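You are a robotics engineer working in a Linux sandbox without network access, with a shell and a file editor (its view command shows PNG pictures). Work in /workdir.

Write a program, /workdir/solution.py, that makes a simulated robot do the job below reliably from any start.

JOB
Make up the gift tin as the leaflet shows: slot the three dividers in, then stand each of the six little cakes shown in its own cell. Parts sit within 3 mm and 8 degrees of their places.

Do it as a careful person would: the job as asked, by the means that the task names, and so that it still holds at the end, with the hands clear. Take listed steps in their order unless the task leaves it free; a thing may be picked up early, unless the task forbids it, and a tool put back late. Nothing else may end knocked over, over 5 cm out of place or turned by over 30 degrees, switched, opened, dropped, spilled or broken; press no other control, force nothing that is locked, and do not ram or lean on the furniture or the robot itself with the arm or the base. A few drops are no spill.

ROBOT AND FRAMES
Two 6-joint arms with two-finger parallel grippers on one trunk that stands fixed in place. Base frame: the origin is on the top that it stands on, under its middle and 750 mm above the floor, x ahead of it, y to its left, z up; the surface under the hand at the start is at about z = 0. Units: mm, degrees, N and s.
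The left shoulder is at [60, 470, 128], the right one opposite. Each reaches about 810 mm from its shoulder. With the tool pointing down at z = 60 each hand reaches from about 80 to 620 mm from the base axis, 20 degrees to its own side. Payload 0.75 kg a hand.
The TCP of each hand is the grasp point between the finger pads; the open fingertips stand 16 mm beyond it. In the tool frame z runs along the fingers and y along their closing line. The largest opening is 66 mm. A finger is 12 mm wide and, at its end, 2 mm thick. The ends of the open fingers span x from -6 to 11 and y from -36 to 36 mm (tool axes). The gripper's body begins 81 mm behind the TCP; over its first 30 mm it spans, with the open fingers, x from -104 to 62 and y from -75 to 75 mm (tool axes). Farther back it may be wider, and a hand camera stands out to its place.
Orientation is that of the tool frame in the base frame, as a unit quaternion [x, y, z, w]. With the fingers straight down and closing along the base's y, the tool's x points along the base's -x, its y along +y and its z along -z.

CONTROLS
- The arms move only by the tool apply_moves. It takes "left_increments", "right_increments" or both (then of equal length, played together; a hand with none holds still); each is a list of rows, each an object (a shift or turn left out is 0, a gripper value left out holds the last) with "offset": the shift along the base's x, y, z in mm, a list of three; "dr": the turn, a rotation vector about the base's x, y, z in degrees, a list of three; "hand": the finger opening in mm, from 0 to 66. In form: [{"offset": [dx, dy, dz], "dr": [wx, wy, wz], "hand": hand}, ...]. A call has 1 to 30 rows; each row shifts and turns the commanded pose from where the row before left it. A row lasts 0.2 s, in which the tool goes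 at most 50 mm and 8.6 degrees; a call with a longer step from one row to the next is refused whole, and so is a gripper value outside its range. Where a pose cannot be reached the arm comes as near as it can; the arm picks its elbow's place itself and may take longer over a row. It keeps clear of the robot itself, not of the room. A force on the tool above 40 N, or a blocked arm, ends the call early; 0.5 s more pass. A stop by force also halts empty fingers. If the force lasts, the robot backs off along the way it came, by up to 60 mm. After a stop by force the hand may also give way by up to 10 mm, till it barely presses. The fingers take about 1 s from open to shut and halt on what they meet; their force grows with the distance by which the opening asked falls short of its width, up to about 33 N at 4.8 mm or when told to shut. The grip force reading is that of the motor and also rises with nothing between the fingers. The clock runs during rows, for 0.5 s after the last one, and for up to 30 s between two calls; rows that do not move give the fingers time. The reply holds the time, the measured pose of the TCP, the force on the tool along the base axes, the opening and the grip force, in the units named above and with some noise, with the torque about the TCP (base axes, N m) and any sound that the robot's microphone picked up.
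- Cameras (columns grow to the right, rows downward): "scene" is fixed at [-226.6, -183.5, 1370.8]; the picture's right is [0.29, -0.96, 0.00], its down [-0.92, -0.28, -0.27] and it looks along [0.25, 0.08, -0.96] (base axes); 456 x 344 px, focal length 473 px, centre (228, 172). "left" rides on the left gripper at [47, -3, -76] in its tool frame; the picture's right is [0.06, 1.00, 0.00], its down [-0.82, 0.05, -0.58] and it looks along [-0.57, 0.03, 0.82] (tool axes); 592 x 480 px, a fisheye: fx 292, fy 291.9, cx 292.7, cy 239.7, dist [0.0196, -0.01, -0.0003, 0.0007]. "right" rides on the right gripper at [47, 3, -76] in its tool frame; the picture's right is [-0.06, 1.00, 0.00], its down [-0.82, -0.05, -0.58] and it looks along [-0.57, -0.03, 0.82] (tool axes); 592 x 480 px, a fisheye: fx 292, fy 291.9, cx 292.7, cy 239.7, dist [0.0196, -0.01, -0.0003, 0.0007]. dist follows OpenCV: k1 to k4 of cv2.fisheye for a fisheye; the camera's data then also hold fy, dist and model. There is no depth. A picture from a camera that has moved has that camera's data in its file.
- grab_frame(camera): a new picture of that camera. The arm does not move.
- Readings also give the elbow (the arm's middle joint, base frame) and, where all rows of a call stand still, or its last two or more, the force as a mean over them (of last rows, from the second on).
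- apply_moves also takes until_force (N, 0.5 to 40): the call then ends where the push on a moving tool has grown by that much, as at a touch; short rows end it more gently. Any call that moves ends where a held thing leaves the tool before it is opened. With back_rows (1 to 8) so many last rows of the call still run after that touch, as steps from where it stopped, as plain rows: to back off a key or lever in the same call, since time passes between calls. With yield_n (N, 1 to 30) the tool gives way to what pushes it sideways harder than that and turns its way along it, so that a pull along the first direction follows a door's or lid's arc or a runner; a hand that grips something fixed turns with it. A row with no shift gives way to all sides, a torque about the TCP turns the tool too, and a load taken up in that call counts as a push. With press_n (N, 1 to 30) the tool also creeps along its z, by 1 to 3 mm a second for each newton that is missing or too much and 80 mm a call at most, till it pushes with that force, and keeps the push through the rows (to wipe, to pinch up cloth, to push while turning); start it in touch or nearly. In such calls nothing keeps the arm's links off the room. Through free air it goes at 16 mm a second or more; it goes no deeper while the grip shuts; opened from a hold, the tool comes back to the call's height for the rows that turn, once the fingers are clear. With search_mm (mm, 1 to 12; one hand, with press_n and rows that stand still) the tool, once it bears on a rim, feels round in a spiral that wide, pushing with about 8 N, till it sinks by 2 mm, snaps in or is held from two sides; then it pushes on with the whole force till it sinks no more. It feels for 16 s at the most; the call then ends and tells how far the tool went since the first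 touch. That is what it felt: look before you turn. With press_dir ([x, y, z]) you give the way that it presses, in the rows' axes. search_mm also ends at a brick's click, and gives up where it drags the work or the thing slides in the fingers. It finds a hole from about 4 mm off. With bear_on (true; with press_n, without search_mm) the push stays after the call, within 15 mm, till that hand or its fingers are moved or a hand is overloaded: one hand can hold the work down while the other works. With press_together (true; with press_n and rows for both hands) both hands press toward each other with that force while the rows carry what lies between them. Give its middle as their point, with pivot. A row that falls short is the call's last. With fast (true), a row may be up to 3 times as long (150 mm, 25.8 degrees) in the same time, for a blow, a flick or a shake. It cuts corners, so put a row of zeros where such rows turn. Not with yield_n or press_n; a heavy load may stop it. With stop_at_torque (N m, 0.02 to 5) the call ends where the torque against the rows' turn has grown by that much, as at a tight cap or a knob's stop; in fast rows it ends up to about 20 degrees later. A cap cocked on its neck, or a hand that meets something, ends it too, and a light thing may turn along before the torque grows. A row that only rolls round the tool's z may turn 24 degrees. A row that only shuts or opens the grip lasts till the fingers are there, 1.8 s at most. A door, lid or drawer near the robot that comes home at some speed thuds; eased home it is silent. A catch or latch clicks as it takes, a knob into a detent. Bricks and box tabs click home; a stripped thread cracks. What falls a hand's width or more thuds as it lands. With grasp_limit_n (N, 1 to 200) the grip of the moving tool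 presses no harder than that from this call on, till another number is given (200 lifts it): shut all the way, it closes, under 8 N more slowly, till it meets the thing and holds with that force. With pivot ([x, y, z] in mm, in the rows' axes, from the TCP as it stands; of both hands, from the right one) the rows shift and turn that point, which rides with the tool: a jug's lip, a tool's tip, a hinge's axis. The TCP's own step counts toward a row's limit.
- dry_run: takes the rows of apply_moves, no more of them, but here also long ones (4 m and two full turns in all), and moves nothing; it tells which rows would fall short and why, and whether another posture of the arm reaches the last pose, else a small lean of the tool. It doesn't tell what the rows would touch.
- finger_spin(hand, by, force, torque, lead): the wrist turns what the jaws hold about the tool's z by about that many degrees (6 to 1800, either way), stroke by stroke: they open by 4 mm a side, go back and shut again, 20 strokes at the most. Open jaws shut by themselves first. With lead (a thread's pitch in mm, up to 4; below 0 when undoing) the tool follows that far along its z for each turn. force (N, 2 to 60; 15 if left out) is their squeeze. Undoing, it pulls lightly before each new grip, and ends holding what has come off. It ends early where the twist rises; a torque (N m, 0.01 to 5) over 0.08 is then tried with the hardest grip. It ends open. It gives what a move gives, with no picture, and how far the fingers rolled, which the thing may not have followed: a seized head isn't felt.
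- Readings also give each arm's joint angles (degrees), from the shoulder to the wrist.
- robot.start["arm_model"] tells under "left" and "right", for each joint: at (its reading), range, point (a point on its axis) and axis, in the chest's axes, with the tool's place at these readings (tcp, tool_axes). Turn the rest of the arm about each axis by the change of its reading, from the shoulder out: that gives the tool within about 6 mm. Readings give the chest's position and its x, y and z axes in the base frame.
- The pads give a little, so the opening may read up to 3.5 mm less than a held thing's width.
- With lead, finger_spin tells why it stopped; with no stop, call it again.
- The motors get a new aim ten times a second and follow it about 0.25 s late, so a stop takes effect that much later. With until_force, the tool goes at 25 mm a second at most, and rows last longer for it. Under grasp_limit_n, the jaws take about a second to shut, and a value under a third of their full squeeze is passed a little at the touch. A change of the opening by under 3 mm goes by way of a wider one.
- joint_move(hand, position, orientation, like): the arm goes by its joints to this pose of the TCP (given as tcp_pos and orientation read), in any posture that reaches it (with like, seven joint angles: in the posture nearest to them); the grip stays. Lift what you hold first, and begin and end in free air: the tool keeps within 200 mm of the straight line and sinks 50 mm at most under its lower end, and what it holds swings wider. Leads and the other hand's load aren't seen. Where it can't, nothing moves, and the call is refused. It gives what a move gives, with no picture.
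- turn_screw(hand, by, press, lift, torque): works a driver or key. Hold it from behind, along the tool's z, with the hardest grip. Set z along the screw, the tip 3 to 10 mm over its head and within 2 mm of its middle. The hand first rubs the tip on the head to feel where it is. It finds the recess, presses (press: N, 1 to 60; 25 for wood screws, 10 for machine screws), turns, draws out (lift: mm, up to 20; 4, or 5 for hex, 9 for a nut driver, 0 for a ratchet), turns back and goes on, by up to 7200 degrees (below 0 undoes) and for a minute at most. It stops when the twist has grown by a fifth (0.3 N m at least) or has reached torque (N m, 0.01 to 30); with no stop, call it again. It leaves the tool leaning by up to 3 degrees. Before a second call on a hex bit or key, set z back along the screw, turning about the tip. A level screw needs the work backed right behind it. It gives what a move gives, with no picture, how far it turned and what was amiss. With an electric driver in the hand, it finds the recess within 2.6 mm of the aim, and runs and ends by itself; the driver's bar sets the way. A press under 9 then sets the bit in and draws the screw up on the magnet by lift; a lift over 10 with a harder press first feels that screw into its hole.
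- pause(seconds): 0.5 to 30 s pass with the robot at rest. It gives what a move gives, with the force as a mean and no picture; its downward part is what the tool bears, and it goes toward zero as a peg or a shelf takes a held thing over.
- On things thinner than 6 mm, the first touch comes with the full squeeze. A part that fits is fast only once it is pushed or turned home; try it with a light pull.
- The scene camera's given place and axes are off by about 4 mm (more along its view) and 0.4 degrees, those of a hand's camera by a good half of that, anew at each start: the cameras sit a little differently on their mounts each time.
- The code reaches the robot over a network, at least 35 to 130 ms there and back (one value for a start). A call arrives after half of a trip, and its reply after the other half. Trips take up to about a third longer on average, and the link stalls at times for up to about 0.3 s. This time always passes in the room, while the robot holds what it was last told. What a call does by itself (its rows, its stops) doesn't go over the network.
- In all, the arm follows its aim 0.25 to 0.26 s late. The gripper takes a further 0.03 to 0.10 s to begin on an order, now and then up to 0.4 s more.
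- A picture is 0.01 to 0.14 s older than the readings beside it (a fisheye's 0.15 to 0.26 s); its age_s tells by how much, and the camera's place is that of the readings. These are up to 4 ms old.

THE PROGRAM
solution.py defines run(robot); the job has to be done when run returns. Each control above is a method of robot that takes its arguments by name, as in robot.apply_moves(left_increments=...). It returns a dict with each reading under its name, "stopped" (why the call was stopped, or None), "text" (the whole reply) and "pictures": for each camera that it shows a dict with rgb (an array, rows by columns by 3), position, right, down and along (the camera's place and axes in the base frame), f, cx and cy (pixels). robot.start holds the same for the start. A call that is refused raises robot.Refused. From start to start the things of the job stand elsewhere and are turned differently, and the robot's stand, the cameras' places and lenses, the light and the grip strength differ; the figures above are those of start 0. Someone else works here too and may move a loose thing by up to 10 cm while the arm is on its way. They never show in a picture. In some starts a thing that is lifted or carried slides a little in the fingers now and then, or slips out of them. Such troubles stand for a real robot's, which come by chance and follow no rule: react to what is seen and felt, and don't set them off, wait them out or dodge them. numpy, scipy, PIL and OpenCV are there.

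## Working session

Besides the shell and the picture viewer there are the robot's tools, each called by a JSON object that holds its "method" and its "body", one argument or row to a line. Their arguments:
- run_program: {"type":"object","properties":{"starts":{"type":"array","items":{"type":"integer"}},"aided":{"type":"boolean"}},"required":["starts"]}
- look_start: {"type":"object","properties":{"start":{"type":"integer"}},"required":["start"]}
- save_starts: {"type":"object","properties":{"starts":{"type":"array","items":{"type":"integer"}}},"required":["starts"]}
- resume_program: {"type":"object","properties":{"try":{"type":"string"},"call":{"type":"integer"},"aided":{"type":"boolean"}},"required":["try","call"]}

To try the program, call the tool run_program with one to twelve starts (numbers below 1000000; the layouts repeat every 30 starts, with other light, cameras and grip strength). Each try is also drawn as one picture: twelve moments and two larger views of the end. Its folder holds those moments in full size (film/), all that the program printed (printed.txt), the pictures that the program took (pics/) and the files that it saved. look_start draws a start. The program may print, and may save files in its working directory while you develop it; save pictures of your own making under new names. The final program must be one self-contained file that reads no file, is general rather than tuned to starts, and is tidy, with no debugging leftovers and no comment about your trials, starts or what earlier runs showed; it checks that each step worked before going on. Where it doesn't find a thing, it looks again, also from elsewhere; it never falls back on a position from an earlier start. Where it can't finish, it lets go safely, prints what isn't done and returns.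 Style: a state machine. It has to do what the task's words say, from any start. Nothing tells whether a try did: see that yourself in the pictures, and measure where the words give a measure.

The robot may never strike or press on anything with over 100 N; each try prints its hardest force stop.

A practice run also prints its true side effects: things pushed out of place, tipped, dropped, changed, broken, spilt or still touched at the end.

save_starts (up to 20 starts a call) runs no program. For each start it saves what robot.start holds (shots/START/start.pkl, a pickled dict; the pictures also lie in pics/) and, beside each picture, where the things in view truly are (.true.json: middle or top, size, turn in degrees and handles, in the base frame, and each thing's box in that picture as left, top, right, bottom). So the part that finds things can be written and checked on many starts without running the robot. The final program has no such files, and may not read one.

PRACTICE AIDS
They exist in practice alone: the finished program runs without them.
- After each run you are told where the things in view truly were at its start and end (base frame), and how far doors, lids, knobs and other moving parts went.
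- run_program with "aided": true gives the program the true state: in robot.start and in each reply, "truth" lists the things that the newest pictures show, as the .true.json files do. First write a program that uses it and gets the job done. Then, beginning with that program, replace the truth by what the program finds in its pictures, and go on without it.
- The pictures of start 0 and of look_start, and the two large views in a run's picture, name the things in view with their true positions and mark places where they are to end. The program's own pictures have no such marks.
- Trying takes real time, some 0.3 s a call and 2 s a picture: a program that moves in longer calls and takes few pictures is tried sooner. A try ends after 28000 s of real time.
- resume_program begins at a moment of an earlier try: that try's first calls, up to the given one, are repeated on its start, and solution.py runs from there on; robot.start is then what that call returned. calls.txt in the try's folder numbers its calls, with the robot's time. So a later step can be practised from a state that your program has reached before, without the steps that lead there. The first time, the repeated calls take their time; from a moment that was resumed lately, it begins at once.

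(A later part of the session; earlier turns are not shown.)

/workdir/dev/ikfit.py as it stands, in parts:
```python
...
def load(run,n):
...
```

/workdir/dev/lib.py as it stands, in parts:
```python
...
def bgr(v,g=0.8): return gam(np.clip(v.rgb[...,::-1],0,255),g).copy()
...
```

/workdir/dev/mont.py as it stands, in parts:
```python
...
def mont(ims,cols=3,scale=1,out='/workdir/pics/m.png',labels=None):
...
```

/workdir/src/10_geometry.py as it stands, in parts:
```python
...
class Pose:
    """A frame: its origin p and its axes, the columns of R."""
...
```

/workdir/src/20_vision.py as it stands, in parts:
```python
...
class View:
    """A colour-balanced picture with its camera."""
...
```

```bash
cd /workdir && cat src/20_vision.py
```

```text
# ---------------------------------------------------------------- pictures

BOARD_RGB = np.array([120.0, 155.0, 175.0])  # pictures are balanced so that the board has this colour


def chroma(rgb):
    """Log red/green, log blue/green and brightness."""
    rgb = rgb + 4
    return np.log(rgb[..., 0] / rgb[..., 1]), np.log(rgb[..., 2] / rgb[..., 1]), rgb.max(-1)


def is_board(rgb):
    r, b, v = chroma(rgb)
    return ramp(r, -0.08, -0.15) * ramp(r, -0.45, -0.38) * ramp(b, 0.02, 0.06) * ramp(v, 45, 65)


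def is_wood(rgb):
    r, b, v = chroma(rgb)
    return ramp(r, 0.04, 0.1) * ramp(b, -0.15, -0.25) * ramp(b, -0.75, -0.6) * ramp(v, 50, 80)


def is_tin(rgb):
    r, b, v = chroma(rgb)
    return ramp(r, 0, -0.08) * ramp(b, 0.08, 0.03) * ramp(b, -0.5, -0.4) * ramp(v, 135, 115)


def is_lining(rgb):
    r, b, v = chroma(rgb)
    return (ramp(r, -0.2, -0.13) * ramp(r, 0.12, 0.06) * ramp(b, -0.3, -0.22) * ramp(b, 0.04, -0.02)
            * ramp(v, 55, 80))


def is_gold(rgb):
    r, b, v = chroma(rgb)
    return (ramp(r, -0.2, -0.12) * ramp(r, 0.2, 0.14) * ramp(b, -0.17, -0.25) * ramp(b, -0.75, -0.65)
            * ramp(v, 25, 40))


def brighter(inside, outside):
    return ramp(outside.sum(-1) / (inside.sum(-1) + 10), 1.15, 1.4)


def board_top_edge(inside, outside):
    return is_board(inside) * is_wood(outside)


def board_foot_edge(inside, outside):
    r, b, _ = chroma(inside)
    return ramp(r, 0.05, -0.05) * ramp(b, -0.25, -0.1) * is_wood(outside)


def tin_outer_edge(inside, outside):
    return is_tin(inside) * is_board(outside) * brighter(inside, outside)


def tin_inner_edge(inside, outside):
    return is_tin(inside) * is_lining(outside) * brighter(inside, outside)


def gold_edge(inside, outside):
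    (r, b, _), (outer_r, outer_b, _) = chroma(inside), chroma(outside)
    over_wood = is_wood(outside) * ramp(outer_b + 2 * outer_r - b - 2 * r, 0.06, 0.12)
    return is_gold(inside) * np.maximum(1 - is_gold(outside), over_wood) * ramp(b + 2 * r, -0.1, -0.18)


def stand_edge(inside, outside):
    return (1 - is_wood(inside)) * (1 - is_board(inside)) * is_wood(outside)


def finger_edge(inside, outside):
    return ramp(inside.max(-1), 130, 100) * brighter(inside, outside)


def balance(colours, gain):
    """Gains that give the board its known colour. A camera keeps its tint, but not its exposure."""
    if gain is None:
        r, b, v = chroma(colours)
        blueness = np.where((v > 95) & (r < -0.03) & (b > -0.06) & (r + b < 0.04), b - r, -1)
        board = blueness >= np.sort(blueness)[-300] - 0.05
        return BOARD_RGB / np.median(colours[board], 0)
    board = is_board(colours * gain) > 0.5
    return gain * BOARD_RGB[1] / np.percentile(colours[board, 1] * gain[1], 60) if board.sum() > 1000 else gain


def camera_pose(picture):
    axes = np.array([picture["right"], picture["down"], picture["along"]], float).T
    return Pose(picture["position"], Rotation.from_matrix(axes).as_matrix())


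class View:
    """A colour-balanced picture with its camera."""

    def __init__(self, picture, gain=None):
        self.focal = np.array([picture["f"], picture.get("fy", picture["f"])])
        self.centre = np.array([picture["cx"], picture["cy"]])
        self.fisheye = picture.get("dist")
        self.camera = camera_pose(picture)
        rgb = np.asarray(picture["rgb"], np.float32)
        self.gain = balance(cv2.blur(rgb, (5, 5))[::2, ::2].reshape(-1, 3), gain)
        self.rgb = rgb * self.gain.astype(np.float32)
        self.usable = np.zeros(rgb.shape[:2], np.uint8)
        self.usable[3:-3, 3:-3] = 1

    def distort(self, angle):
        return 1 + np.polyval(np.r_[self.fisheye[::-1], 0], angle ** 2)

    def pixels(self, points):
        """Where points given in the camera's own frame appear."""
        if self.fisheye is None:
            return points[..., :2] / np.maximum(points[..., 2:], 1) * self.focal + self.centre
        radius = np.linalg.norm(points[..., :2], axis=-1, keepdims=True) + 1e-9
        angle = np.arctan2(radius, points[..., 2:])
        return points[..., :2] * (angle * self.distort(angle) / radius) * self.focal + self.centre

    def project(self, points):
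        return self.pixels(self.camera.to_local(points))

    def rays(self, pixels):
        flat = (np.asarray(pixels, float) - self.centre) / self.focal
        depth = np.ones_like(flat[..., :1])
        if self.fisheye is not None:
            angle = seen = np.linalg.norm(flat, axis=-1, keepdims=True)
            for _ in range(4):
                angle = seen / self.distort(angle)
            flat, depth = unit(flat) * np.sin(angle), np.cos(angle)
        return unit(np.concatenate([flat, depth], -1)) @ self.camera.R.T

    def at_height(self, pixels, height):
        rays = self.rays(pixels)
        return self.camera.p + rays * (height - self.camera.p[2]) / np.minimum(rays[..., 2:], -1e-3)

    def sample(self, pixels, image=None):
        image = self.rgb if image is None else image
        grid = np.clip(pixels, -50, 5000).astype(np.float32).reshape(len(pixels), -1, 2)
        return cv2.remap(image, grid, None, cv2.INTER_LINEAR).reshape(pixels.shape[:-1] + image.shape[2:])

    def shows(self, pixels):
        return self.sample(pixels, self.usable) > 0

    def find_pattern(self, patches, middle, reach, yaws, step=4.0):
        """The level pose near middle at which patches (evidence, centre, half) hold most evidence."""
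        extent = reach + max(np.abs(centre).max() + max(half) for _, centre, half in patches)
        ticks = np.arange(-extent, extent + step, step)
        flat = lattice(ticks, ticks, [0])[:, :, 0]
        allowed = np.linalg.norm(flat, axis=-1) < reach
        found = []
        for yaw in yaws:
            frame = Pose(middle, turn(Z * yaw))
            pixels = self.project(frame.to_world(flat))
            score = 0
            for evidence, centre, half in patches:
                mean = ndimage.uniform_filter(self.sample(pixels, evidence * self.usable), np.array(half) // step * 2 + 1)
                score = score + np.roll(mean, np.round(np.divide(centre, -step)).astype(int), (0, 1))[allowed]
            found.append((score.max(), Pose(frame.to_world(flat[allowed][score.argmax()]) * (1, 1, 0), frame.R)))
        return max(found, key=first)

    def find_edges(self, pixels, normals, reach, test, gap):
        """Offset along each normal to the likeliest edge that passes test, and the trust in it."""
        steps = np.arange(-reach - gap - 2, reach + gap + 3)
        along = normals[:, None, None, ::-1] * (-1, 1) * np.array([-1.5, 0, 1.5])[:, None]
        lines = pixels[:, None] + normals[:, None] * steps[:, None]
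        profile = ndimage.gaussian_filter1d(self.sample(lines[:, :, None] + along).mean(2), 0.7, axis=1)
        at = np.arange(gap + 2, len(steps) - gap - 2)
        inside, outside = profile[:, at - gap], profile[:, at + gap]
        change, gradient = unit(outside - inside), np.gradient(profile, axis=1)
        before, slope, after = ((gradient[:, at + k] * change).sum(2) for k in (-1, 0, 1))
        trust = test(inside, outside) * (slope >= before) * (slope > after) * ramp(slope, 2, 7)
        trust = trust * self.shows(lines[:, at])
        score = trust * np.sqrt(np.abs(slope)) * np.exp(-(steps[at] / reach) ** 2)
        best = np.arange(len(pixels)), score.argmax(1)
        fraction = 0.5 * (before - after)[best] / np.minimum((before - 2 * slope + after)[best], -1e-6)
        return steps[at][best[1]] + np.clip(fraction, -0.5, 0.5), trust[best]


class Edge(namedtuple("Edge", "points along outward test gap", defaults=(3,))):
    """Points on a thing's outline, with the colour test for its two sides."""

    def where(self, keep):
        return self._replace(points=self.points[keep], along=self.along[keep], outward=self.outward[keep])


def straight_edges(lines, test, spacing, **options):
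    """An Edge through all the given (start, end, outward) lines."""
    parts = []
    for start, end, outward in lines:
        way = np.subtract(end, start)
        count = max(2, int(np.linalg.norm(way) / spacing))
        parts.append([np.linspace(start, end, count), np.tile(unit(way), (count, 1)), np.tile(outward, (count, 1))])
    return Edge(*(np.vstack(column) for column in zip(*parts)), test, **options)


# outline(eye) lists a thing's edges as seen from eye, place(x) is its pose in the camera's frame
# for parameters x, and screens are the solids that may hide it.
Sighting = namedtuple("Sighting", "view outline place screens", defaults=((),))


class Match(namedtuple("Match", "x information pull stiffness found sought")):
    """Fitted parameters, what the pictures told of them, and the edge points found and sought in each."""

    def about(self, block):
        """Information and pull on some of the parameters, allowing for the doubt in the others."""
        rest = np.setdiff1d(np.arange(len(self.x)), block)
        share = np.linalg.solve((self.information + self.stiffness)[rest][:, rest], self.information[rest][:, block]).T
        return (self.information[block] - share @ self.information[rest])[:, block], self.pull[block] - share @ self.pull[rest]

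    @property
    def share(self):
        return self.found.sum() / max(self.sought.sum(), 10)


def match_edges(sightings, prior, reaches):
    """Fit parameters, believed to be zero with covariance prior, to edges sought ever more narrowly."""
    x = np.zeros(len(prior))
    stiffness = np.linalg.inv(prior)

    def misses(guess):
        return [((sighting.view.pixels(sighting.place(guess).to_world(seen[:, :3])) - seen[:, 3:5]) * seen[:, 5:7]).sum(1)
                for sighting, seen in zip(sightings, measured)]

    for reach in reaches:
        measured = [measure_edges(sighting, x, reach) for sighting in sightings]
        noise = max(0.5, reach / 6)
        trust = np.concatenate([seen[:, 7] for seen in measured])
        for _ in range(3):
            miss = np.concatenate(misses(x))
            slopes = np.array([np.concatenate(misses(x + 1e-3 * step)) - miss for step in np.eye(len(x))]) / 1e-3
            weighted = slopes * trust / (6 * (noise ** 2 + miss ** 2))
            information = weighted @ slopes.T
            pull = information @ x - weighted @ miss
            x = np.linalg.solve(information + stiffness, pull)
    found = [((seen[:, 7] > 0.3) & (np.abs(miss) < 1.3)).sum() for seen, miss in zip(measured, misses(x))]
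    return Match(x, information, pull, stiffness, np.array(found), np.array([len(seen) for seen in measured]))


def measure_edges(sighting, x, reach):
    """One row for each edge point in view: the point, where it was found, the normal there and the trust."""
    view, pose = sighting.view, sighting.place(x)
    rows = [np.zeros((0, 8))]
    for edge in sighting.outline(pose.inverse().p):
        if len(edge.points):
            points = pose.to_world(edge.points)
            edge = edge.where(view.shows(view.pixels(points))
                              & ~hidden(sighting.screens, view.camera.p, view.camera.to_world(points)))
        if len(edge.points):
            pixels, ahead, out = (view.pixels(pose.to_world(edge.points + 0.1 * step))
                                  for step in (0, edge.along, edge.outward))
            normals = unit(ahead - pixels)[:, ::-1] * (-1, 1)
            normals *= np.sign(((out - pixels) * normals).sum(1, keepdims=True))
            offset, trust = view.find_edges(pixels, normals, reach, edge.test, edge.gap)
            rows.append(np.c_[edge.points, pixels + normals * offset[:, None], normals, trust])
    return np.vstack(rows)


def spread(*sigmas):
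    return np.diag(np.square(np.array(sigmas, float)))
```

```bash
cd /workdir && cat src/30_arm.py
```

```text
# ---------------------------------------------------------------- the arms

OPEN = 66.0
TIP = np.array([3.1, 0.0, 16.0])  # middle between the fingertips, tool frame

# Corners of one finger in the tool frame; y counts from the face of its tip.
FINGER_BLADE = np.array([(8, 0, 16), (8, 2, 16), (-1.8, 0, 16), (-1.8, 2, 16),
                         (20, 6, -42), (20, 27, -42), (-23, 6, -42), (-23, 27, -42)])
FINGER_ROOT = np.array([(x, y, z) for x, z in ((28, -40), (34, -52), (-23, -42), (-31, -68), (10, -80))
                        for y in (6, 29)])
FINGER_LINES = [((8.7, 3.5, 12.4), (14.82, 16.82, -18.2), (1, 0.5, 1)),
                ((6, -0.1, 16), (0, -0.1, 16), (0, -1, 0)),
                ((-3.46, 0.33, 11.4), (-17.73, 4.32, -27.7), (0, -1, 0))]

# Finger rail, small camera, large camera and wrist.
HAND = [Solid(Pose(centre), half) for centre, half in (((0, 0, -96), (34, 75, 15)), ((47, 0, -86), (15, 16, 14)),
                                                       ((-75, 0, -121), (36, 25, 26)), ((0, 0, -170), (36, 36, 60)))]
FOREARM = Solid(Pose((0, 0, 150)), (32, 32, 175))
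HAND_SKIN, FOREARM_SKIN = np.vstack([solid.skin(18) for solid in HAND]), FOREARM.skin(35)


class Trouble(Exception):
    """A step did not work."""


def on_finger(points, opening, side):
    return (np.asarray(points, float) + Y * opening / 2) * (1, side, 1)


def finger_skin(opening):
    blade = np.linspace(FINGER_BLADE[:4], FINGER_BLADE[4:], 15)
    outside = (blade[:, 1] + blade[:, 3]) / 2
    finger = np.vstack([blade.reshape(-1, 3), outside, FINGER_ROOT])
    return np.vstack([on_finger(finger, opening, side) for side in (-1, 1)])


class Linkage:
    """Kinematics of one arm: waist, shoulder, elbow, forearm roll, wrist bend, wrist roll."""

    def __init__(self, model, chest):
        points = np.array(model["point"], float)
        self.sense = np.sign(model["axis"][0][2])
        self.shoulder = points[1] + chest
        upper_arm = points[3] - points[1]
        self.upper = np.linalg.norm(upper_arm)
        self.fore = np.linalg.norm(points[5] - points[3])
        self.hand = np.linalg.norm(model["tcp"] - points[5])
        outward = turn(Z * self.sense * model["at"][0])[:, 0]
        self.kink = np.degrees(np.arctan2(upper_arm @ outward, upper_arm[2])) - model["at"][1]
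        self.limits = np.delete(np.array(model["range"], float), 2, 0) + (6, -6)
        self.limits[2, 0] = self.kink + 17  # short of a stretched elbow
        self.limits[4, 0] = 14  # short of a straight wrist

    def chain(self, q):
        """Points on the six joints, their axes, and the tool's pose."""
        waist = turn(Z * self.sense * q[0])
        elbow = self.shoulder + waist @ turn(Y * (q[1] + self.kink))[:, 2] * self.upper
        forearm = waist @ turn(Y * (q[1] + q[2])) @ turn(Z * self.sense * q[3])
        wrist = elbow + forearm[:, 2] * self.fore
        tool = forearm @ turn(Y * q[4]) @ turn(Z * self.sense * q[5])
        points = np.array([self.shoulder, self.shoulder, elbow, wrist, wrist, wrist])
        axes = np.array([self.sense * Z, waist[:, 1], waist[:, 1], self.sense * forearm[:, 2], forearm[:, 1],
                         self.sense * tool[:, 2]])
        return points, axes, Pose(wrist + tool[:, 2] * self.hand, tool)

    def tool(self, q):
        return self.chain(q)[2]

    def jacobian(self, q):
        points, axes, tool = self.chain(q)
        return np.c_[np.radians(np.cross(axes, tool.p - points)), axes].T

    def droop(self, q):
        """How far the hand's weight pulls each joint off its command."""
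        points, axes, tool = self.chain(q)
        levers = (axes * np.cross(tool.to_world((-10, 0, -125)) - points, Z)).sum(1)
        return levers * (0, 0.0024, 0.0012, 0.01, 0.011, 0)

    def joints(self, pose):
        wrist = pose.p - self.hand * pose.R[:, 2] - self.shoulder
        span = np.linalg.norm(wrist)

        def corner(near, far):
            return np.degrees(np.arccos(np.clip((near ** 2 + span ** 2 - far ** 2) / (2 * near * span), -1, 1)))

        shoulder = angle_between(wrist, Z) - corner(self.upper, self.fore) - self.kink
        forearm = angle_between(wrist, Z) + corner(self.fore, self.upper)
        rest = (turn(Z * heading(wrist)) @ turn(Y * forearm)).T @ pose.R
        return np.array([self.sense * heading(wrist), shoulder, forearm - shoulder, self.sense * heading(rest[:, 2]),
                         angle_between(rest[:, 2], Z), self.sense * heading((-rest[2, 0], rest[2, 1]))])

    def margin(self, q):
        """Degrees left to the nearest joint limit."""
        return min((q - self.limits[:, 0]).min(), (self.limits[:, 1] - q).min())


class Calibration:
    """Gaussian process over the joint angles for the true tool pose less the one that is read."""

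    JOINT_OFFSET = np.array([1.5, 1.2, 1.5, 3.5, 3.5, 5.0]) ** 2
    JOINT_WAVE = 0.35 ** 2
    CONSTANT = np.array([7, 7, 1, 0.15, 0.15, 0.6]) ** 2
    REGIONAL = np.array([1.2, 1.2, 1.0, 0.2, 0.2, 0.2]) ** 2
    LOCAL = np.array([0.35, 0.35, 0.3, 0.08, 0.08, 0.08]) ** 2

    def __init__(self, linkage):
        self.linkage = linkage
        self.joints, self.jacobians = np.zeros((0, 6)), np.zeros((0, 6, 6))
        self.information, self.pulls = [], []
        self.weights, self.precision = np.zeros(0), np.zeros((0, 0))

    def kernel(self, q, jacobian, others, jacobians):
        apart = (others - q) ** 2
        by_joint = self.JOINT_OFFSET + self.JOINT_WAVE * np.exp(-apart / (2 * 45 ** 2))
        distance = apart @ np.array([1, 1, 0.4, 0.2, 0.2, 0.05])[:, None]
        direct = (self.CONSTANT + self.REGIONAL * np.exp(-distance / (2 * 20 ** 2))
                  + self.LOCAL * np.exp(-np.sqrt(distance) / 2))
        blocks = (jacobian * by_joint[:, None]) @ jacobians.transpose(0, 2, 1) + direct[:, None] * np.eye(6)
        return blocks.transpose(1, 0, 2).reshape(6, -1)

    def error(self, q):
        return self.kernel(q, self.linkage.jacobian(q), self.joints, self.jacobians) @ self.weights

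    def doubt(self, q):
        jacobian = self.linkage.jacobian(q)
        shared = self.kernel(q, jacobian, self.joints, self.jacobians)
        return (self.kernel(q, jacobian, q[None], jacobian[None]) - shared @ self.precision @ shared.T
                + np.diag(self.LOCAL))

    def learn(self, q, information, pull):
        self.joints = np.r_[self.joints, [q]]
        self.jacobians = np.r_[self.jacobians, [self.linkage.jacobian(q)]]
        self.information.append(information)
        self.pulls.append(pull)
        gram = np.vstack([self.kernel(*seen, self.joints, self.jacobians) for seen in zip(self.joints, self.jacobians)])
        gram += np.diag(np.tile(self.LOCAL / 6, len(self.joints)))
        information = linalg.block_diag(*self.information)
        solved = np.linalg.solve(np.eye(len(gram)) + information @ gram, np.c_[np.concatenate(self.pulls), information])
        self.weights, self.precision = solved[:, 0], solved[:, 1:]


class Lag:
    """Kalman filter for how far each joint rests behind its command: an offset, plus or minus friction."""

    FRICTION = np.array([0.33, 0.63, 0.46, 0.11, 0.09, 0.28])

    def __init__(self):
        self.state = np.r_[np.zeros(6), self.FRICTION]
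        self.covariance = spread(*np.ones(6), *self.FRICTION / 8)

    def expected(self, direction):
        return self.state[:6] + self.state[6:] * direction

    def learn(self, travel, lag, jacobian):
        drift = 0.015 + 0.015 * np.abs(travel).max()
        self.covariance += spread(*np.full(6, drift), *self.FRICTION * drift / 40)
        moved, strain = np.abs(travel) > 0.13, lag - self.state[:6]
        stuck = ~moved & (np.abs(strain) > self.state[6:] - 0.05)
        direction, telling = np.sign(np.where(moved, travel, strain)), moved | stuck
        rows = np.c_[np.eye(6), np.diag(direction)][telling]
        inverse = np.linalg.inv(jacobian)[telling]
        noise = 0.24 ** 2 * inverse @ inverse.T + 0.06 ** 2 * np.eye(len(rows))
        gain = self.covariance @ rows.T @ np.linalg.inv(rows @ self.covariance @ rows.T + noise)
        self.state += gain @ ((lag + 0.05 * stuck * direction)[telling] - rows @ self.state)
        self.state[6:] = np.clip(self.state[6:], 0.6 * self.FRICTION, 1.5 * self.FRICTION)
        self.covariance -= gain @ rows @ self.covariance


class Arm:
    """One arm with its gripper and camera. Poses are true ones, not readings."""

    def __init__(self, robot, side, readings):
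        self.robot, self.side, self.readings = robot, side, readings
        self.linkage = Linkage(robot.start["arm_model"][side], np.array(robot.start["chest position"]))
        self.calibration = Calibration(self.linkage)
        self.home = pointing_down(self.linkage.shoulder + (200, 0, 72))
        self.mount = self.reading.inverse() @ camera_pose(robot.start["pictures"][side])
        self.gain = None
        self.held, self.in_hand = None, None
        self.restart()

    def restart(self):
        self.lag = Lag()
        self.command = self.linkage.tool(self.joints + self.linkage.droop(self.joints))

    @property
    def joints(self):
        """The joint readings, sharpened by the less coarsely rounded reading of the tool."""
        q = np.delete(self.readings[self.side + "_joint angles"], 2)
        tool = Pose(self.readings[self.side + "_tcp_pos"],
                    Rotation.from_quat(self.readings[self.side + "_orientation"]).as_matrix())
        jacobian = self.linkage.jacobian(q)
        miss = tool.step_from(self.linkage.tool(q))
        return q + np.linalg.solve(jacobian.T @ jacobian + 2 * np.eye(6), jacobian.T @ miss)

    @property
    def reading(self):
        return self.linkage.tool(self.joints)

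    @property
    def opening(self):
        return max(self.readings[self.side + "_gripper_width"], 0)

    @property
    def pose(self):
        return self.pose_at(self.joints)

    def pose_at(self, q):
        return self.linkage.tool(q).nudged(self.calibration.error(q))

    def solve(self, pose):
        """Joint readings at which the tool truly has this pose."""
        q = self.linkage.joints(pose)
        for _ in range(2):
            q = self.linkage.joints(pose.nudged(-self.calibration.error(q)))
        return q

    def forearm(self, q):
        elbow, wrist = self.linkage.chain(q)[0][2:4]
        return facing(elbow, wrist - elbow)

    def solids(self):
        fingers = [Solid(Pose((0, 0, z)), (x, self.opening / 2 + y, half))
                   for z, half, x, y in ((6, 10, 11, 10), (-17, 13, 18, 22), (-56, 26, 34, 30))]
        tool = self.pose
        return [solid.carried_by(tool) for solid in fingers + HAND] + [FOREARM.carried_by(self.forearm(self.joints))]

    def send(self, rows, **options):
        reply = self.robot.apply_moves(**{self.side + "_increments": rows}, **options)
        self.readings.update(reply)
        if reply["stopped"]:
            self.restart()
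            raise Trouble(f"the {self.side} arm stopped: {reply['stopped']}")

    def follow(self, path, touching=False):
        """Go through joint postures, one a row, commanding each joint ahead by its lag."""
        path = np.array([self.joints, *path])
        rows, direction = [], np.zeros(6)
        for k, q in enumerate(path[1:], 1):
            travel = path[min(k + 2, len(path) - 1)] - path[max(k - 3, 0)]
            direction = np.where(np.abs(travel) > 0.04, np.sign(travel), direction)
            target = self.linkage.tool(q + self.linkage.droop(q) + self.lag.expected(direction))
            step = target.step_from(self.command)
            parts = int(max(np.linalg.norm(step[:3]) / 48, np.linalg.norm(step[3:]) / 8.4)) + 1
            rows += [{"offset": (step[:3] / parts).tolist(), "dr": (step[3:] / parts).tolist()}] * parts
            self.command = target
        rows.append({"offset": [0, 0, 0]})
        for start in range(0, len(rows), 30):
            self.send(rows[start:start + 30])
        if not touching:
            q = self.joints
            travel = np.ptp(path, axis=0) * direction if len(path) > 5 else q - path[0]
            self.lag.learn(travel, self.linkage.joints(self.command) - self.linkage.droop(q) - q, self.linkage.jacobian(q))

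    def line(self, goal, pace=10.0, touching=False):
        """Straight move at so many mm a row."""
        start = self.pose
        step = goal.step_from(start)
        count = int(max(np.linalg.norm(step[:3]), 3 * np.linalg.norm(step[3:])) / pace) + 1
        path = [self.solve(start.nudged(step * (k + 1) / count)) for k in range(count)]
        if min(map(self.linkage.margin, path)) < min(-5, self.linkage.margin(self.joints) - 1):
            raise Trouble(f"out of the {self.side} arm's reach")
        self.follow(path, touching)

    def settle(self, goal, tolerance=0.8, pace=10.0):
        """Go to a pose, and again as long as the sticking joints leave the tool beside it."""
        for _ in range(8):
            self.line(goal, pace)
            if np.linalg.norm(goal.step_from(self.pose) * (1, 1, 0.5, 0.5, 0.5, 1)) < tolerance:
                return
            tolerance *= 1.1

    def grip(self, opening, force=200):
        self.send([{"hand": float(min(opening, OPEN))}, {"offset": [0, 0, 0]}], grasp_limit_n=force)

    def photograph(self):
        view = View(self.robot.grab_frame(camera=self.side)["pictures"][self.side], self.gain)
        view.camera = self.pose @ self.mount
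        return view

    def mask_gripper(self, view):
        rows, columns = np.indices(view.usable.shape)
        view.usable[np.hypot(columns - view.centre[0], rows - view.centre[1]) > 1.02 * view.focal[0]] = 0
        view.usable[-40:] = 0
        for part, side in itertools.product((FINGER_BLADE, FINGER_ROOT), (-1, 1)):
            corners = view.pixels(self.mount.to_local(on_finger(part, self.opening, side)))
            outline = cv2.convexHull(corners.round().astype(np.int32))
            cv2.fillConvexPoly(view.usable, outline, 0)
            cv2.polylines(view.usable, [outline], True, 0, 7)

    def find_mount(self, view):
        """Learn from the fingers' outline how the camera sits on the gripper."""
        lines = [(on_finger(start, self.opening, side), on_finger(end, self.opening, side), on_finger(out, 0, side))
                 for start, end, out in FINGER_LINES for side in (-1, 1)]
        edges = [straight_edges(lines, finger_edge, 1.5)]
        match = match_edges([Sighting(view, lambda eye: edges, lambda x: self.mount.nudged(x).inverse())],
                            spread(2, 2, 3, 0.15, 0.15, 0.15), (20, 10, 5, 3))
        if match.share > 0.6:
            self.mount = self.mount.nudged(match.x)
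        return match.share > 0.6
```

```bash
cd /workdir && cat src/40_things.py src/50_scene.py src/dev_head.py src/exp2.py dev/lib.py dev/show.py
```

```text
# ---------------------------------------------------------------- the things

BOARD_HALF, BOARD_TOP = (130.0, 320.0), 8.0
TIN_RIM_HALF, TIN_FOOT_HALF, TIN_INNER_HALF = (62.1, 91.6), (60.8, 90.3), (58.9, 88.4)
TIN_FLOOR, TIN_RIM = 13.0, 36.0  # heights over the table
CELL = 59.0


def rectangle(half, height, test, spacing, facing=1, **options):
    a, b = half
    lines = [((side * a, 4 - b, height), (side * a, b - 4, height), facing * side * X) for side in (-1, 1)]
    lines += [((4 - a, side * b, height), (a - 4, side * b, height), facing * side * Y) for side in (-1, 1)]
    return straight_edges(lines, test, spacing, **options)


def faces(edge, eye):
    """How squarely the eye sees the wall at each point of a level edge; below 0 it is behind it."""
    sight = eye - edge.points
    return (sight * edge.outward).sum(1) / np.maximum(sight[:, 2], 1)


BOARD_EDGES = (rectangle(np.subtract(BOARD_HALF, 0.5), BOARD_TOP, board_top_edge, 8),
               rectangle(np.add(BOARD_HALF, 0.4), 0, board_foot_edge, 8))
TIN_EDGES = (rectangle(TIN_RIM_HALF, TIN_RIM - 0.15, tin_outer_edge, 3, gap=2),
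             rectangle(TIN_FOOT_HALF, BOARD_TOP, tin_outer_edge, 3),
             rectangle(TIN_INNER_HALF, TIN_RIM, tin_inner_edge, 3, -1, gap=2),
             rectangle(TIN_INNER_HALF, TIN_FLOOR, tin_inner_edge, 3, -1))


def board_outline(eye):
    top, foot = BOARD_EDGES
    return [top.where(faces(top, eye) < 0), foot.where(faces(foot, eye) > 0)]


def tin_outline(eye):
    def off_guides(edge):
        x, y = np.abs(edge.points[:, :2].T)
        return (x > 8) & (np.abs(y - CELL / 2) > 8)

    rim, foot, lip, floor = TIN_EDGES
    return [rim.where(faces(rim, eye) < 0), foot.where(faces(foot, eye) > 0.12),
            lip.where((faces(lip, eye) < -0.03) & off_guides(lip)),
            floor.where((faces(floor, eye) > 0.1) & off_guides(floor))]


def ring(radius, height, count=24):
    angles = np.linspace(0, 2 * np.pi, count, endpoint=False)
    return np.c_[radius * np.cos(angles), radius * np.sin(angles), np.full(count, height)]


def stand_outline(eye):
    outward = ring(1, 0, 72)
    foot = Edge(outward * STAND_RADIUS, np.cross(Z, outward), outward, stand_edge)
    top = foot._replace(points=foot.points + Z * STAND_HEIGHT)
    return [foot.where(faces(foot, eye) > 0), top.where(faces(top, eye) < 0)]


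STAND_RADIUS, STAND_HEIGHT = 47.0, 42.0
STAND = [Solid(Pose(), (STAND_RADIUS, 99, STAND_HEIGHT + 2), True), Solid(Pose(), (45, 99, 62), True),
         Solid(Pose(), (33, 99, 110), True), Solid(Pose((-105, 0, 390), turn(Y * -20)), (26, 99, 320), True)]
TABLE_AND_SHELF = [Solid(Pose(Z * height), (1500, 1500, 100)) for height in (-100, 660)]
BOARD = Solid(Pose(), (*BOARD_HALF, BOARD_TOP))
TIN = ([Solid(Pose(), (*TIN_FOOT_HALF, TIN_FLOOR - 1))]
       + [Solid(Pose(X * x), (1.8, TIN_RIM_HALF[1], TIN_RIM)) for x in (-60.5, 60.5)]
       + [Solid(Pose(Y * y), (TIN_RIM_HALF[0], 1.8, TIN_RIM)) for y in (-90, 90)]
       + [Solid(Pose((x, y, 0)), (3, 6, TIN_RIM)) for x in (-56, 56) for y in (-CELL / 2, CELL / 2)]
       + [Solid(Pose(Y * y), (6, 3, TIN_RIM)) for y in (-85.5, 85.5)])
SHEET = Pose(R=turn(Y * -60))  # the leaflet's face, from the middle of its foot: x up the sheet, y to the left
LEAFLET = [Solid(SHEET @ Pose((150, 0, -48)), (158, 235, 50)), Solid(Pose(X * 290), (100, 1500, 1000))]


# ---------------------------------------------------------------- the scene

class Scene:
    """What is known of where things are. The board, as first seen, fixes the frame."""

    def __init__(self, robot):
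        readings = dict(robot.start)
        self.robot = robot
        self.arms = [Arm(robot, side, readings) for side in ("left", "right")]
        self.board = self.tin = self.leaflet = None
        self.stand = Pose()
        self.tin_doubt = spread(4, 4, 3)
        self.things = []

    def other(self, arm):
        return self.arms[arm is self.arms[0]]

    def overview(self):
        return View(self.robot.grab_frame(camera="scene")["pictures"]["scene"])

    def screens(self, arm, *ignored):
        """The solids that can stand between a hand's camera and what it looks at, the tin aside."""
        solids = self.other(arm).solids()
        return solids + [thing.solid for thing in self.things if thing.pose and thing not in ignored]

    def find_board(self, view):
        rgb = cv2.GaussianBlur(view.rgb, (0, 0), 0.8)
        _, board = view.find_pattern([(is_board(rgb) - is_wood(rgb), (0, 0), BOARD_HALF)],
                                     (270, 0, BOARD_TOP), 300, range(-45, 46, 3), 8)
        match = match_edges([Sighting(view, board_outline, lambda x: view.camera.inverse() @ board.slid(x))],
                            spread(15, 15, 3), (12, 6, 3))
        if match.share > 0.3:
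            self.board = board.slid(match.x)
        return match.share > 0.3

    def find_tin(self, view):
        rgb = cv2.GaussianBlur(view.rgb, (0, 0), 0.8)
        green = is_tin(rgb) * ramp(chroma(rgb)[0], -0.12, -0.2)
        score, tin = view.find_pattern([(is_lining(rgb) * ramp(rgb.max(-1), 100, 130) - 4 * green, (0, 0), (50, 80)),
                                        (5 * green - is_board(rgb) - is_wood(rgb), (0, 0), (64, 93))],
                                       self.board.p + Z * 22, 130, range(-90, 90, 5), 3)
        if score > 0.9:
            self.tin, self.tin_doubt = tin, spread(4, 4, 3)
        return score > 0.9

    def look(self, *arms):
        """Take a picture with each hand, and learn from them where the hands and the tin truly are."""
        views = [arm.photograph() for arm in arms]
        tools = [arm.pose for arm in arms]
        blocks = [np.arange(6) + 3 + 6 * k for k in range(len(arms))]

        def sightings(arm, view, tool, block):
            def seen(x):
                return (tool.nudged(x[block]) @ arm.mount).inverse()

            arm.mask_gripper(view)
            screens = self.screens(arm)
            return [Sighting(view, board_outline, lambda x: seen(x) @ self.board, screens),
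                    Sighting(view, tin_outline, lambda x: seen(x) @ self.tin.slid(x), screens)]

        prior = linalg.block_diag(self.tin_doubt, *(arm.calibration.doubt(arm.joints) for arm in arms))
        unsure = np.sqrt(np.diag(prior).max())
        match = match_edges(sum(map(sightings, arms, views, tools, blocks), []), prior,
                            (45, 30, 15, 6, 3) if unsure > 3.5 else (16, 8, 4, 3))
        self.tin = self.tin.slid(match.x)
        self.tin_doubt = np.linalg.inv(match.information + match.stiffness)[:3, :3] + spread(0.2, 0.2, 0.08)
        for arm, view, tool, block in zip(arms, views, tools, blocks):
            information, pull = match.about(block)
            true = tool.nudged(match.x[block])
            arm.calibration.learn(arm.joints, information, pull + information @ (true.step_from(arm.reading) - match.x[block]))
            view.camera = true @ arm.mount
        trace('look', [a.side for a in arms], match.x, match.found, match.sought)
        return views


import pickle as _pickle, time as _time, traceback as _tb
np.set_printoptions(precision=2, suppress=True, linewidth=260)
_DEV = dict(calls=[], views=[], out=None, robot=None, truth={}, now={}, pics=0, snaps=[])
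def _fmt(x):
    if isinstance(x, (float, np.floating)): return '%.2f' % x
    if isinstance(x, Pose): return '<%.1f %.1f %.1f y%.1f t%.1f>' % (*x.p, heading(x.R[:, 0]), x.tilt)
    if isinstance(x, np.ndarray): return '[' + ' '.join(('%.1f' if x.dtype.kind == 'f' else '%d') % v for v in x.ravel()) + ']'
    return str(x)
def trace(*a):
    n = _DEV['robot'].n if _DEV['robot'] else 0
    line = '[%d p%d] ' % (n, _DEV['pics']) + ' '.join(map(_fmt, a))
    if _DEV['out']: _DEV['out'].write(line + '\n'); _DEV['out'].flush()
_vinit = View.__init__
def _view_init(s, picture, gain=None):
    _vinit(s, picture, gain); s.index = picture.get('index')
    if s.index is not None: _DEV['views'].append(s)
View.__init__ = _view_init
class _Rec:
    def __init__(s, robot):
        s._r = robot; s.start = {k: v for k, v in robot.start.items() if k != 'truth'}; s.Refused = robot.Refused; s.n = 0
        _DEV['calls'].append(('start', {}, s._slim(robot.start)))
    def _slim(s, r):
        r = dict(r)
        if r.get('pictures'): r['pictures'] = {c: {k: v for k, v in p.items() if k != 'rgb'} for c, p in r['pictures'].items()}
        return r
    def __getattr__(s, name):
        if name.startswith('_'): raise AttributeError(name)
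        def f(**k):
            s.n += 1
            try:
                r = getattr(s._r, name)(**k)
            except s.Refused as e:
                _DEV['calls'].append((name, k, str(e))); trace('REFUSED', e); raise
            if name == 'grab_frame':
                _DEV['pics'] += 1; r['pictures'][k['camera']]['index'] = _DEV['pics']
            _DEV['calls'].append((name, k, s._slim(r)))
            extra = [l for l in r.get('text', '').split('\n') if not l.startswith(('left_', 'right_', 'time_s', 'chest', 'taken')) and 'joints allow' not in l and l.strip()]
            if extra: trace('TEXT', ' | '.join(extra)[:500])
            for t in r.get('truth') or []:
                if 'size' in t and name == 'grab_frame':
                    key = (t['name'], tuple(t['centre']), t['yaw'], t['tilt'])
                    if key not in _DEV['truth']:
                        _DEV['truth'][key] = 1; trace('   TRUE', t['name'], np.array(t['centre'], int), int(t['yaw']), t['tilt'])
            return {k: v for k, v in r.items() if k != 'truth'}
        return f
def _dev_run(robot, body, save=True):
    _DEV['out'] = _DEV['out'] or open('trace.txt', 'w'); rec = _DEV['robot'] = _Rec(robot)
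    for t in robot.start.get('truth') or []:
        if 'size' in t: _DEV['truth'][(t['name'], tuple(t['centre']), t['yaw'], t['tilt'])] = 1
    t0, c0 = _time.time(), _time.process_time()
    try:
        body(rec)
    except Exception:
        trace(_tb.format_exc()); print(_tb.format_exc()[-900:])
    finally:
        trace('real', _time.time() - t0, 'cpu', _time.process_time() - c0)
        views = {v.index: (v.camera.p, v.camera.R, np.packbits(v.usable), v.gain) for v in _DEV['views']}
        if save: _pickle.dump((_DEV['calls'], views), open('calls.pkl', 'wb'))
def body(robot):
    sc=Scene(robot);L,R=sc.arms
    for a in sc.arms:
        a.line(a.home,40);trace('mount',a.find_mount(a.photograph()),a.mount)
    v=sc.overview();trace(sc.find_board(v),sc.find_tin(v),sc.board,sc.tin);c=sc.board.p
    def at(a,p,yaw=0,lean=0):
        a.line(pointing_down(p,yaw,lean),40);v=sc.look(a)[0];a.gain=v.gain
    at(L,c+(0,120,190),-70);at(L,c+(0,215,200),-60,20);at(L,c+(20,280,170),-20,20);L.line(L.home,40)
    at(R,c+(0,-120,190),70);at(R,c+(0,-200,200),60,20);at(R,c+(40,-100,170),0,-35);at(R,c+(60,0,170),0,-50);at(R,c+(60,0,200),0,20)
    at(R,(120,-100,200),60,10);at(R,(40,-130,190),90,0);at(R,(60,-150,120),90,0);at(R,(110,-150,100),90,-25);at(R,(130,-220,100),30,0);at(R,(150,-230,120),120,-25)
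    R.line(R.home,40)
def run(robot): _dev_run(robot,body)
import glob,pickle,sys,json,time
sys.path.insert(0,'/workdir/dev')
from mont import mont,gam
for _f in sorted(glob.glob('/workdir/src/[1-9]*.py'))+['/workdir/src/dev_head.py']:
    exec(compile(open(_f).read(),_f,'exec'))
def shot(n): return pickle.load(open(f'/workdir/shots/{n}/start.pkl','rb'))
def shot_truth(n):
    T={}
    for f in glob.glob(f'/workdir/shots/{n}/pics/*.true.json'):
        d=json.load(open(f))
        for t in (d if isinstance(d,list) else d['things']):
            if 'size' in t: T[t['name']+(str(round(t['centre'][1])) if 'short' in t['name'] else '')]=t
    return T
def bgr(v,g=0.8): return gam(np.clip(v.rgb[...,::-1],0,255),g).copy()
def draw(im,px,col=(0,0,255),s=1,r=0):
    for p in np.asarray(px).reshape(-1,2):
        cv2.circle(im,tuple(np.round(((p+.5)*s-.5)*16).astype(int).tolist()),int(16*max(r,.6)),col,-1,cv2.LINE_AA,4)
def poly(im,px,col=(0,0,255),s=1,closed=True):
    cv2.polylines(im,[np.round(((np.asarray(px).reshape(-1,2)+.5)*s-.5)*16).astype(np.int32)],closed,col,1,cv2.LINE_AA,4)
def up(im,s): return cv2.resize(im,None,fx=s,fy=s,interpolation=cv2.INTER_CUBIC)
import sys,cv2,glob
sys.path.insert(0,'/workdir/dev')
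from mont import *
run=glob.glob('/workdir/runs/'+sys.argv[1]+'*')[0]
ids=sys.argv[2].split(',')
fs=[glob.glob(f'{run}/pics/{int(i):03d}_*.png')[0] for i in ids]
mont([gam(cv2.imread(f),0.8) for f in fs],int(sys.argv[3]),float(sys.argv[4]),labels=[f.split('/')[-1] for f in fs])
```

```bash
cd /workdir && cat runs/010_start0/trace.txt | grep -v TRUE | cut -c1-200; ls runs/010_start0/pics | head -50 | tr '\n' ' '; cat dev/mont.py; for n in 3 14; do grep look runs/010_start$n/trace.txt | cut -c1-150; done
```

```text
[2 p1] mount True <47.8 -4.1 -72.3 y86.6 t35.1>
[4 p2] mount True <46.9 6.0 -77.0 y93.3 t35.2>
[5 p3] True True <189.3 -35.4 0.0 y-0.0 t0.0> <191.3 -36.4 0.0 y0.0 t0.0>
[7 p4] look ['left'] [-1.4 -0.9 0.0 -6.6 -0.9 3.7 -2.2 -0.8 -0.0] [108 207] [117 267]
[9 p5] look ['left'] [-0.2 1.4 -0.1 0.4 1.8 -0.0 -0.2 0.1 -0.0] [104 171] [105 201]
[11 p6] look ['left'] [0.1 -0.0 0.0 -0.3 2.1 0.0 0.1 -0.1 -0.2] [93 47] [99 68]
[14 p7] look ['right'] [-0.1 -0.0 0.1 2.2 2.4 0.9 -2.2 1.2 -1.1] [86 179] [116 253]
[16 p8] look ['right'] [-0.1 -0.3 0.0 0.7 1.0 -0.2 0.1 0.1 0.0] [100 180] [107 200]
[18 p9] look ['right'] [0.1 0.1 0.0 -0.5 -1.4 -1.9 -0.5 0.1 0.5] [71 110] [76 118]
[20 p10] look ['right'] [0.0 0.0 0.0 0.2 0.0 0.4 0.1 -0.0 -0.0] [55 0] [55 0]
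[22 p11] look ['right'] [0.1 -0.1 -0.1 0.5 1.1 1.7 -0.3 -0.1 -0.3] [94 144] [116 284]
[24 p12] look ['right'] [-0.1 -0.0 0.0 0.7 -0.2 -0.5 -0.1 0.1 0.0] [110 139] [121 218]
[26 p13] look ['right'] [-0.3 -0.0 0.1 1.1 -0.4 -0.1 -0.0 0.0 0.0] [65 180] [117 242]
[28 p14] look ['right'] [-0.4 0.0 0.0 0.1 -0.1 0.2 0.0 -0.0 -0.0] [63 145] [109 209]
[30 p15] look ['right'] [0.0 0.1 -0.0 0.6 -1.1 -0.3 -0.1 -0.2 0.1] [68 108] [114 265]
[32 p16] look ['right'] [0.0 -0.1 -0.0 -0.2 0.7 0.5 0.1 -0.0 -0.0] [67 98] [88 114]
[34 p17] look ['right'] [0.2 0.1 -0.1 0.1 -1.3 1.4 0.0 -0.1 -0.1] [84 172] [112 233]
[35 p17] real 45.54 cpu 2.14
000_left.json 000_left.png 000_right.json 000_right.png 000_scene.json 000_scene.png 002_left.json 002_left.png 005_right.json 005_right.png 006_scene.json 006_scene.png 008_left.json 008_left.png 011_left.json 011_left.png 013_left.json 013_left.png 017_right.json 017_right.png 019_right.json 019_right.png 022_right.json 022_right.png 024_right.json 024_right.png 026_right.json 026_right.png 029_right.json 029_right.png 032_right.json 032_right.png 034_right.json 034_right.png 036_right.json 036_right.png 039_right.json 039_right.png 041_right.json 041_right.png import sys,cv2,numpy as np,pickle
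def mont(ims,cols=3,scale=1,out='/workdir/pics/m.png',labels=None):
    ims=[cv2.resize(i,None,fx=scale,fy=scale,interpolation=cv2.INTER_CUBIC if scale>1 else cv2.INTER_AREA) for i in ims]
    H=max(i.shape[0] for i in ims);W=max(i.shape[1] for i in ims)
    rows=(len(ims)+cols-1)//cols
    M=np.zeros((rows*H,min(cols,len(ims))*W,3),np.uint8)
    for k,i in enumerate(ims):
        i=np.ascontiguousarray(i)
        if labels: cv2.putText(i,str(labels[k]),(4,16),0,0.5,(0,255,255),1,cv2.LINE_AA)
        M[k//cols*H:k//cols*H+i.shape[0],k%cols*W:k%cols*W+i.shape[1]]=i
    cv2.imwrite(out,M)
def gam(i,g=0.7): return (255*(i/255.)**g).astype(np.uint8)
if __name__=='__main__':
    L=pickle.load(open(sys.argv[1]+'/log.pkl','rb'))
    ids=[int(a) for a in sys.argv[2].split(',')]
    mont([gam(L[i]['pic']['rgb'][...,::-1],0.8) for i in ids],int(sys.argv[3]),float(sys.argv[4]),labels=[f"{i} {L[i]['tag']}" for i in ids])
[7 p4] look ['left'] [-1.5 -0.5 -0.0 -6.7 -1.9 3.7 -1.3 -0.3 -0.3] [107 201] [115 268]
[9 p5] look ['left'] [-0.1 1.0 -0.0 0.1 1.2 -0.0 -0.2 0.1 -0.1] [100 187] [101 210]
[11 p6] look ['left'] [0.1 -0.1 -0.0 -0.2 1.9 0.1 0.0 -0.1 -0.3] [93 15] [99 21]
[14 p7] look ['right'] [0.0 -0.0 0.1 2.5 2.5 2.0 -2.3 -2.2 1.9] [91 214] [122 263]
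[16 p8] look ['right'] [-0.0 -0.2 0.0 0.5 0.6 -0.1 0.0 -0.0 0.0] [100 200] [107 212]
[18 p9] look ['right'] [0.1 0.1 -0.0 -0.9 0.0 -0.7 0.1 0.0 0.5] [71 110] [76 118]
[20 p10] look ['right'] [0.0 0.0 0.0 -0.0 -0.0 -0.2 -0.1 0.0 0.1] [56 0] [56 0]
[22 p11] look ['right'] [0.1 0.0 -0.1 1.2 0.8 1.0 0.1 -0.1 -0.4] [90 134] [111 289]
[24 p12] look ['right'] [-0.2 -0.0 0.1 0.5 0.2 0.1 0.1 0.1 -0.1] [108 184] [132 273]
[26 p13] look ['right'] [-0.3 -0.1 0.0 0.7 -0.2 -0.2 -0.0 0.0 0.1] [57 182] [120 214]
[28 p14] look ['right'] [-0.1 -0.0 0.0 -0.3 -0.0 0.1 -0.0 -0.1 0.0] [67 131] [116 155]
[30 p15] look ['right'] [0.4 0.2 -0.0 -2.5 -2.0 0.5 -0.1 -0.2 -0.1] [58 119] [119 233]
[32 p16] look ['right'] [-0.2 0.0 -0.0 0.8 0.8 0.2 0.0 0.1 0.1] [71 65] [91 82]
[34 p17] look ['right'] [0.1 0.2 -0.1 0.8 -2.2 -0.1 -0.2 -0.2 0.1] [72 115] [112 169]
[7 p4] look ['left'] [-1.7 -1.2 -0.0 -5.8 -3.4 2.5 -1.7 2.2 3.2] [99 200] [115 267]
[9 p5] look ['left'] [-0.0 1.7 -0.1 -0.3 1.8 0.0 -0.2 0.3 -0.1] [96 169] [103 208]
[11 p6] look ['left'] [-0.0 0.1 -0.0 0.8 0.9 0.7 -0.2 0.1 -0.0] [95 38] [100 58]
[14 p7] look ['right'] [0.1 0.0 0.1 9.3 -4.8 2.9 -3.3 -1.2 4.7] [82 193] [121 256]
[16 p8] look ['right'] [-0.0 -0.3 0.0 1.7 0.7 -0.1 -0.1 -0.2 0.0] [95 186] [108 212]
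[18 p9] look ['right'] [0.1 0.1 -0.0 -0.3 0.1 -0.5 0.1 -0.1 0.5] [66 97] [76 115]
[20 p10] look ['right'] [0.0 0.0 0.0 0.2 0.0 0.1 -0.0 -0.0 0.0] [49 0] [54 0]
[22 p11] look ['right'] [-0.1 0.1 -0.1 1.1 0.3 1.0 0.1 -0.1 -0.3] [82 116] [103 284]
[24 p12] look ['right'] [-0.1 -0.0 0.1 0.7 0.1 0.1 0.1 0.0 -0.2] [98 180] [131 276]
[26 p13] look ['right'] [-0.3 -0.0 -0.0 0.8 -0.2 -0.0 0.0 0.1 0.1] [56 165] [120 210]
[28 p14] look ['right'] [-0.3 -0.0 0.0 -0.2 -0.0 0.0 -0.1 0.1 0.1] [48 133] [115 157]
[30 p15] look ['right'] [0.1 0.1 -0.0 -1.6 -1.8 -0.3 0.0 0.0 0.2] [36 94] [115 224]
[32 p16] look ['right'] [0.0 -0.0 -0.0 0.8 0.4 -0.2 0.0 -0.0 0.2] [61 60] [87 89]
[34 p17] look ['right'] [0.2 0.2 -0.0 0.2 -1.5 -0.1 -0.0 -0.1 0.2] [61 117] [109 174]
```

```bash
cd /workdir && cat >> dev/lib.py <<'EOF'
def load_run(name):
    run=glob.glob('/workdir/runs/'+name)[0]
    calls,views=pickle.load(open(run+'/calls.pkl','rb'))
    files=[f for f in sorted(glob.glob(run+'/pics/*.png')) if not f.split('/')[-1].startswith('000')]
    grabs=[(i,c) for i,c in enumerate(calls) if c[0]=='grab_frame']
    V={}
    for k,((i,c),f) in enumerate(zip(grabs,files),1):
        cam=c[1]['camera']
        assert f.endswith(cam+'.png'),(f,cam)
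        if k in views: V[k]=(f,c,i,cam,views[k])
    class L(dict):
        def __missing__(s,k):
            f,c,i,cam,(p,R,us,gain)=V[k]
            pic=dict(c[2]['pictures'][cam]);pic['rgb']=cv2.imread(f)[...,::-1];pic['index']=None
            v=View(pic,gain);v.gain=gain;v.rgb=(pic['rgb']*gain).astype(np.float32);v.camera=Pose(p,R);v.index=k;v.side=cam;v.call=i;v.truth=c[2].get('truth')
            v.usable=np.unpackbits(us)[:v.usable.size].reshape(v.usable.shape)
            s[k]=v;return v
    return calls,L()
EOF
python -c "
exec(open('dev/lib.py').read())
calls,V=load_run('010_start0')
ids=[4,5,6,7,8,9,10,11,12]
mont([bgr(V[i]) for i in ids],3,1,labels=ids)
"
```

```text
(no output)
```

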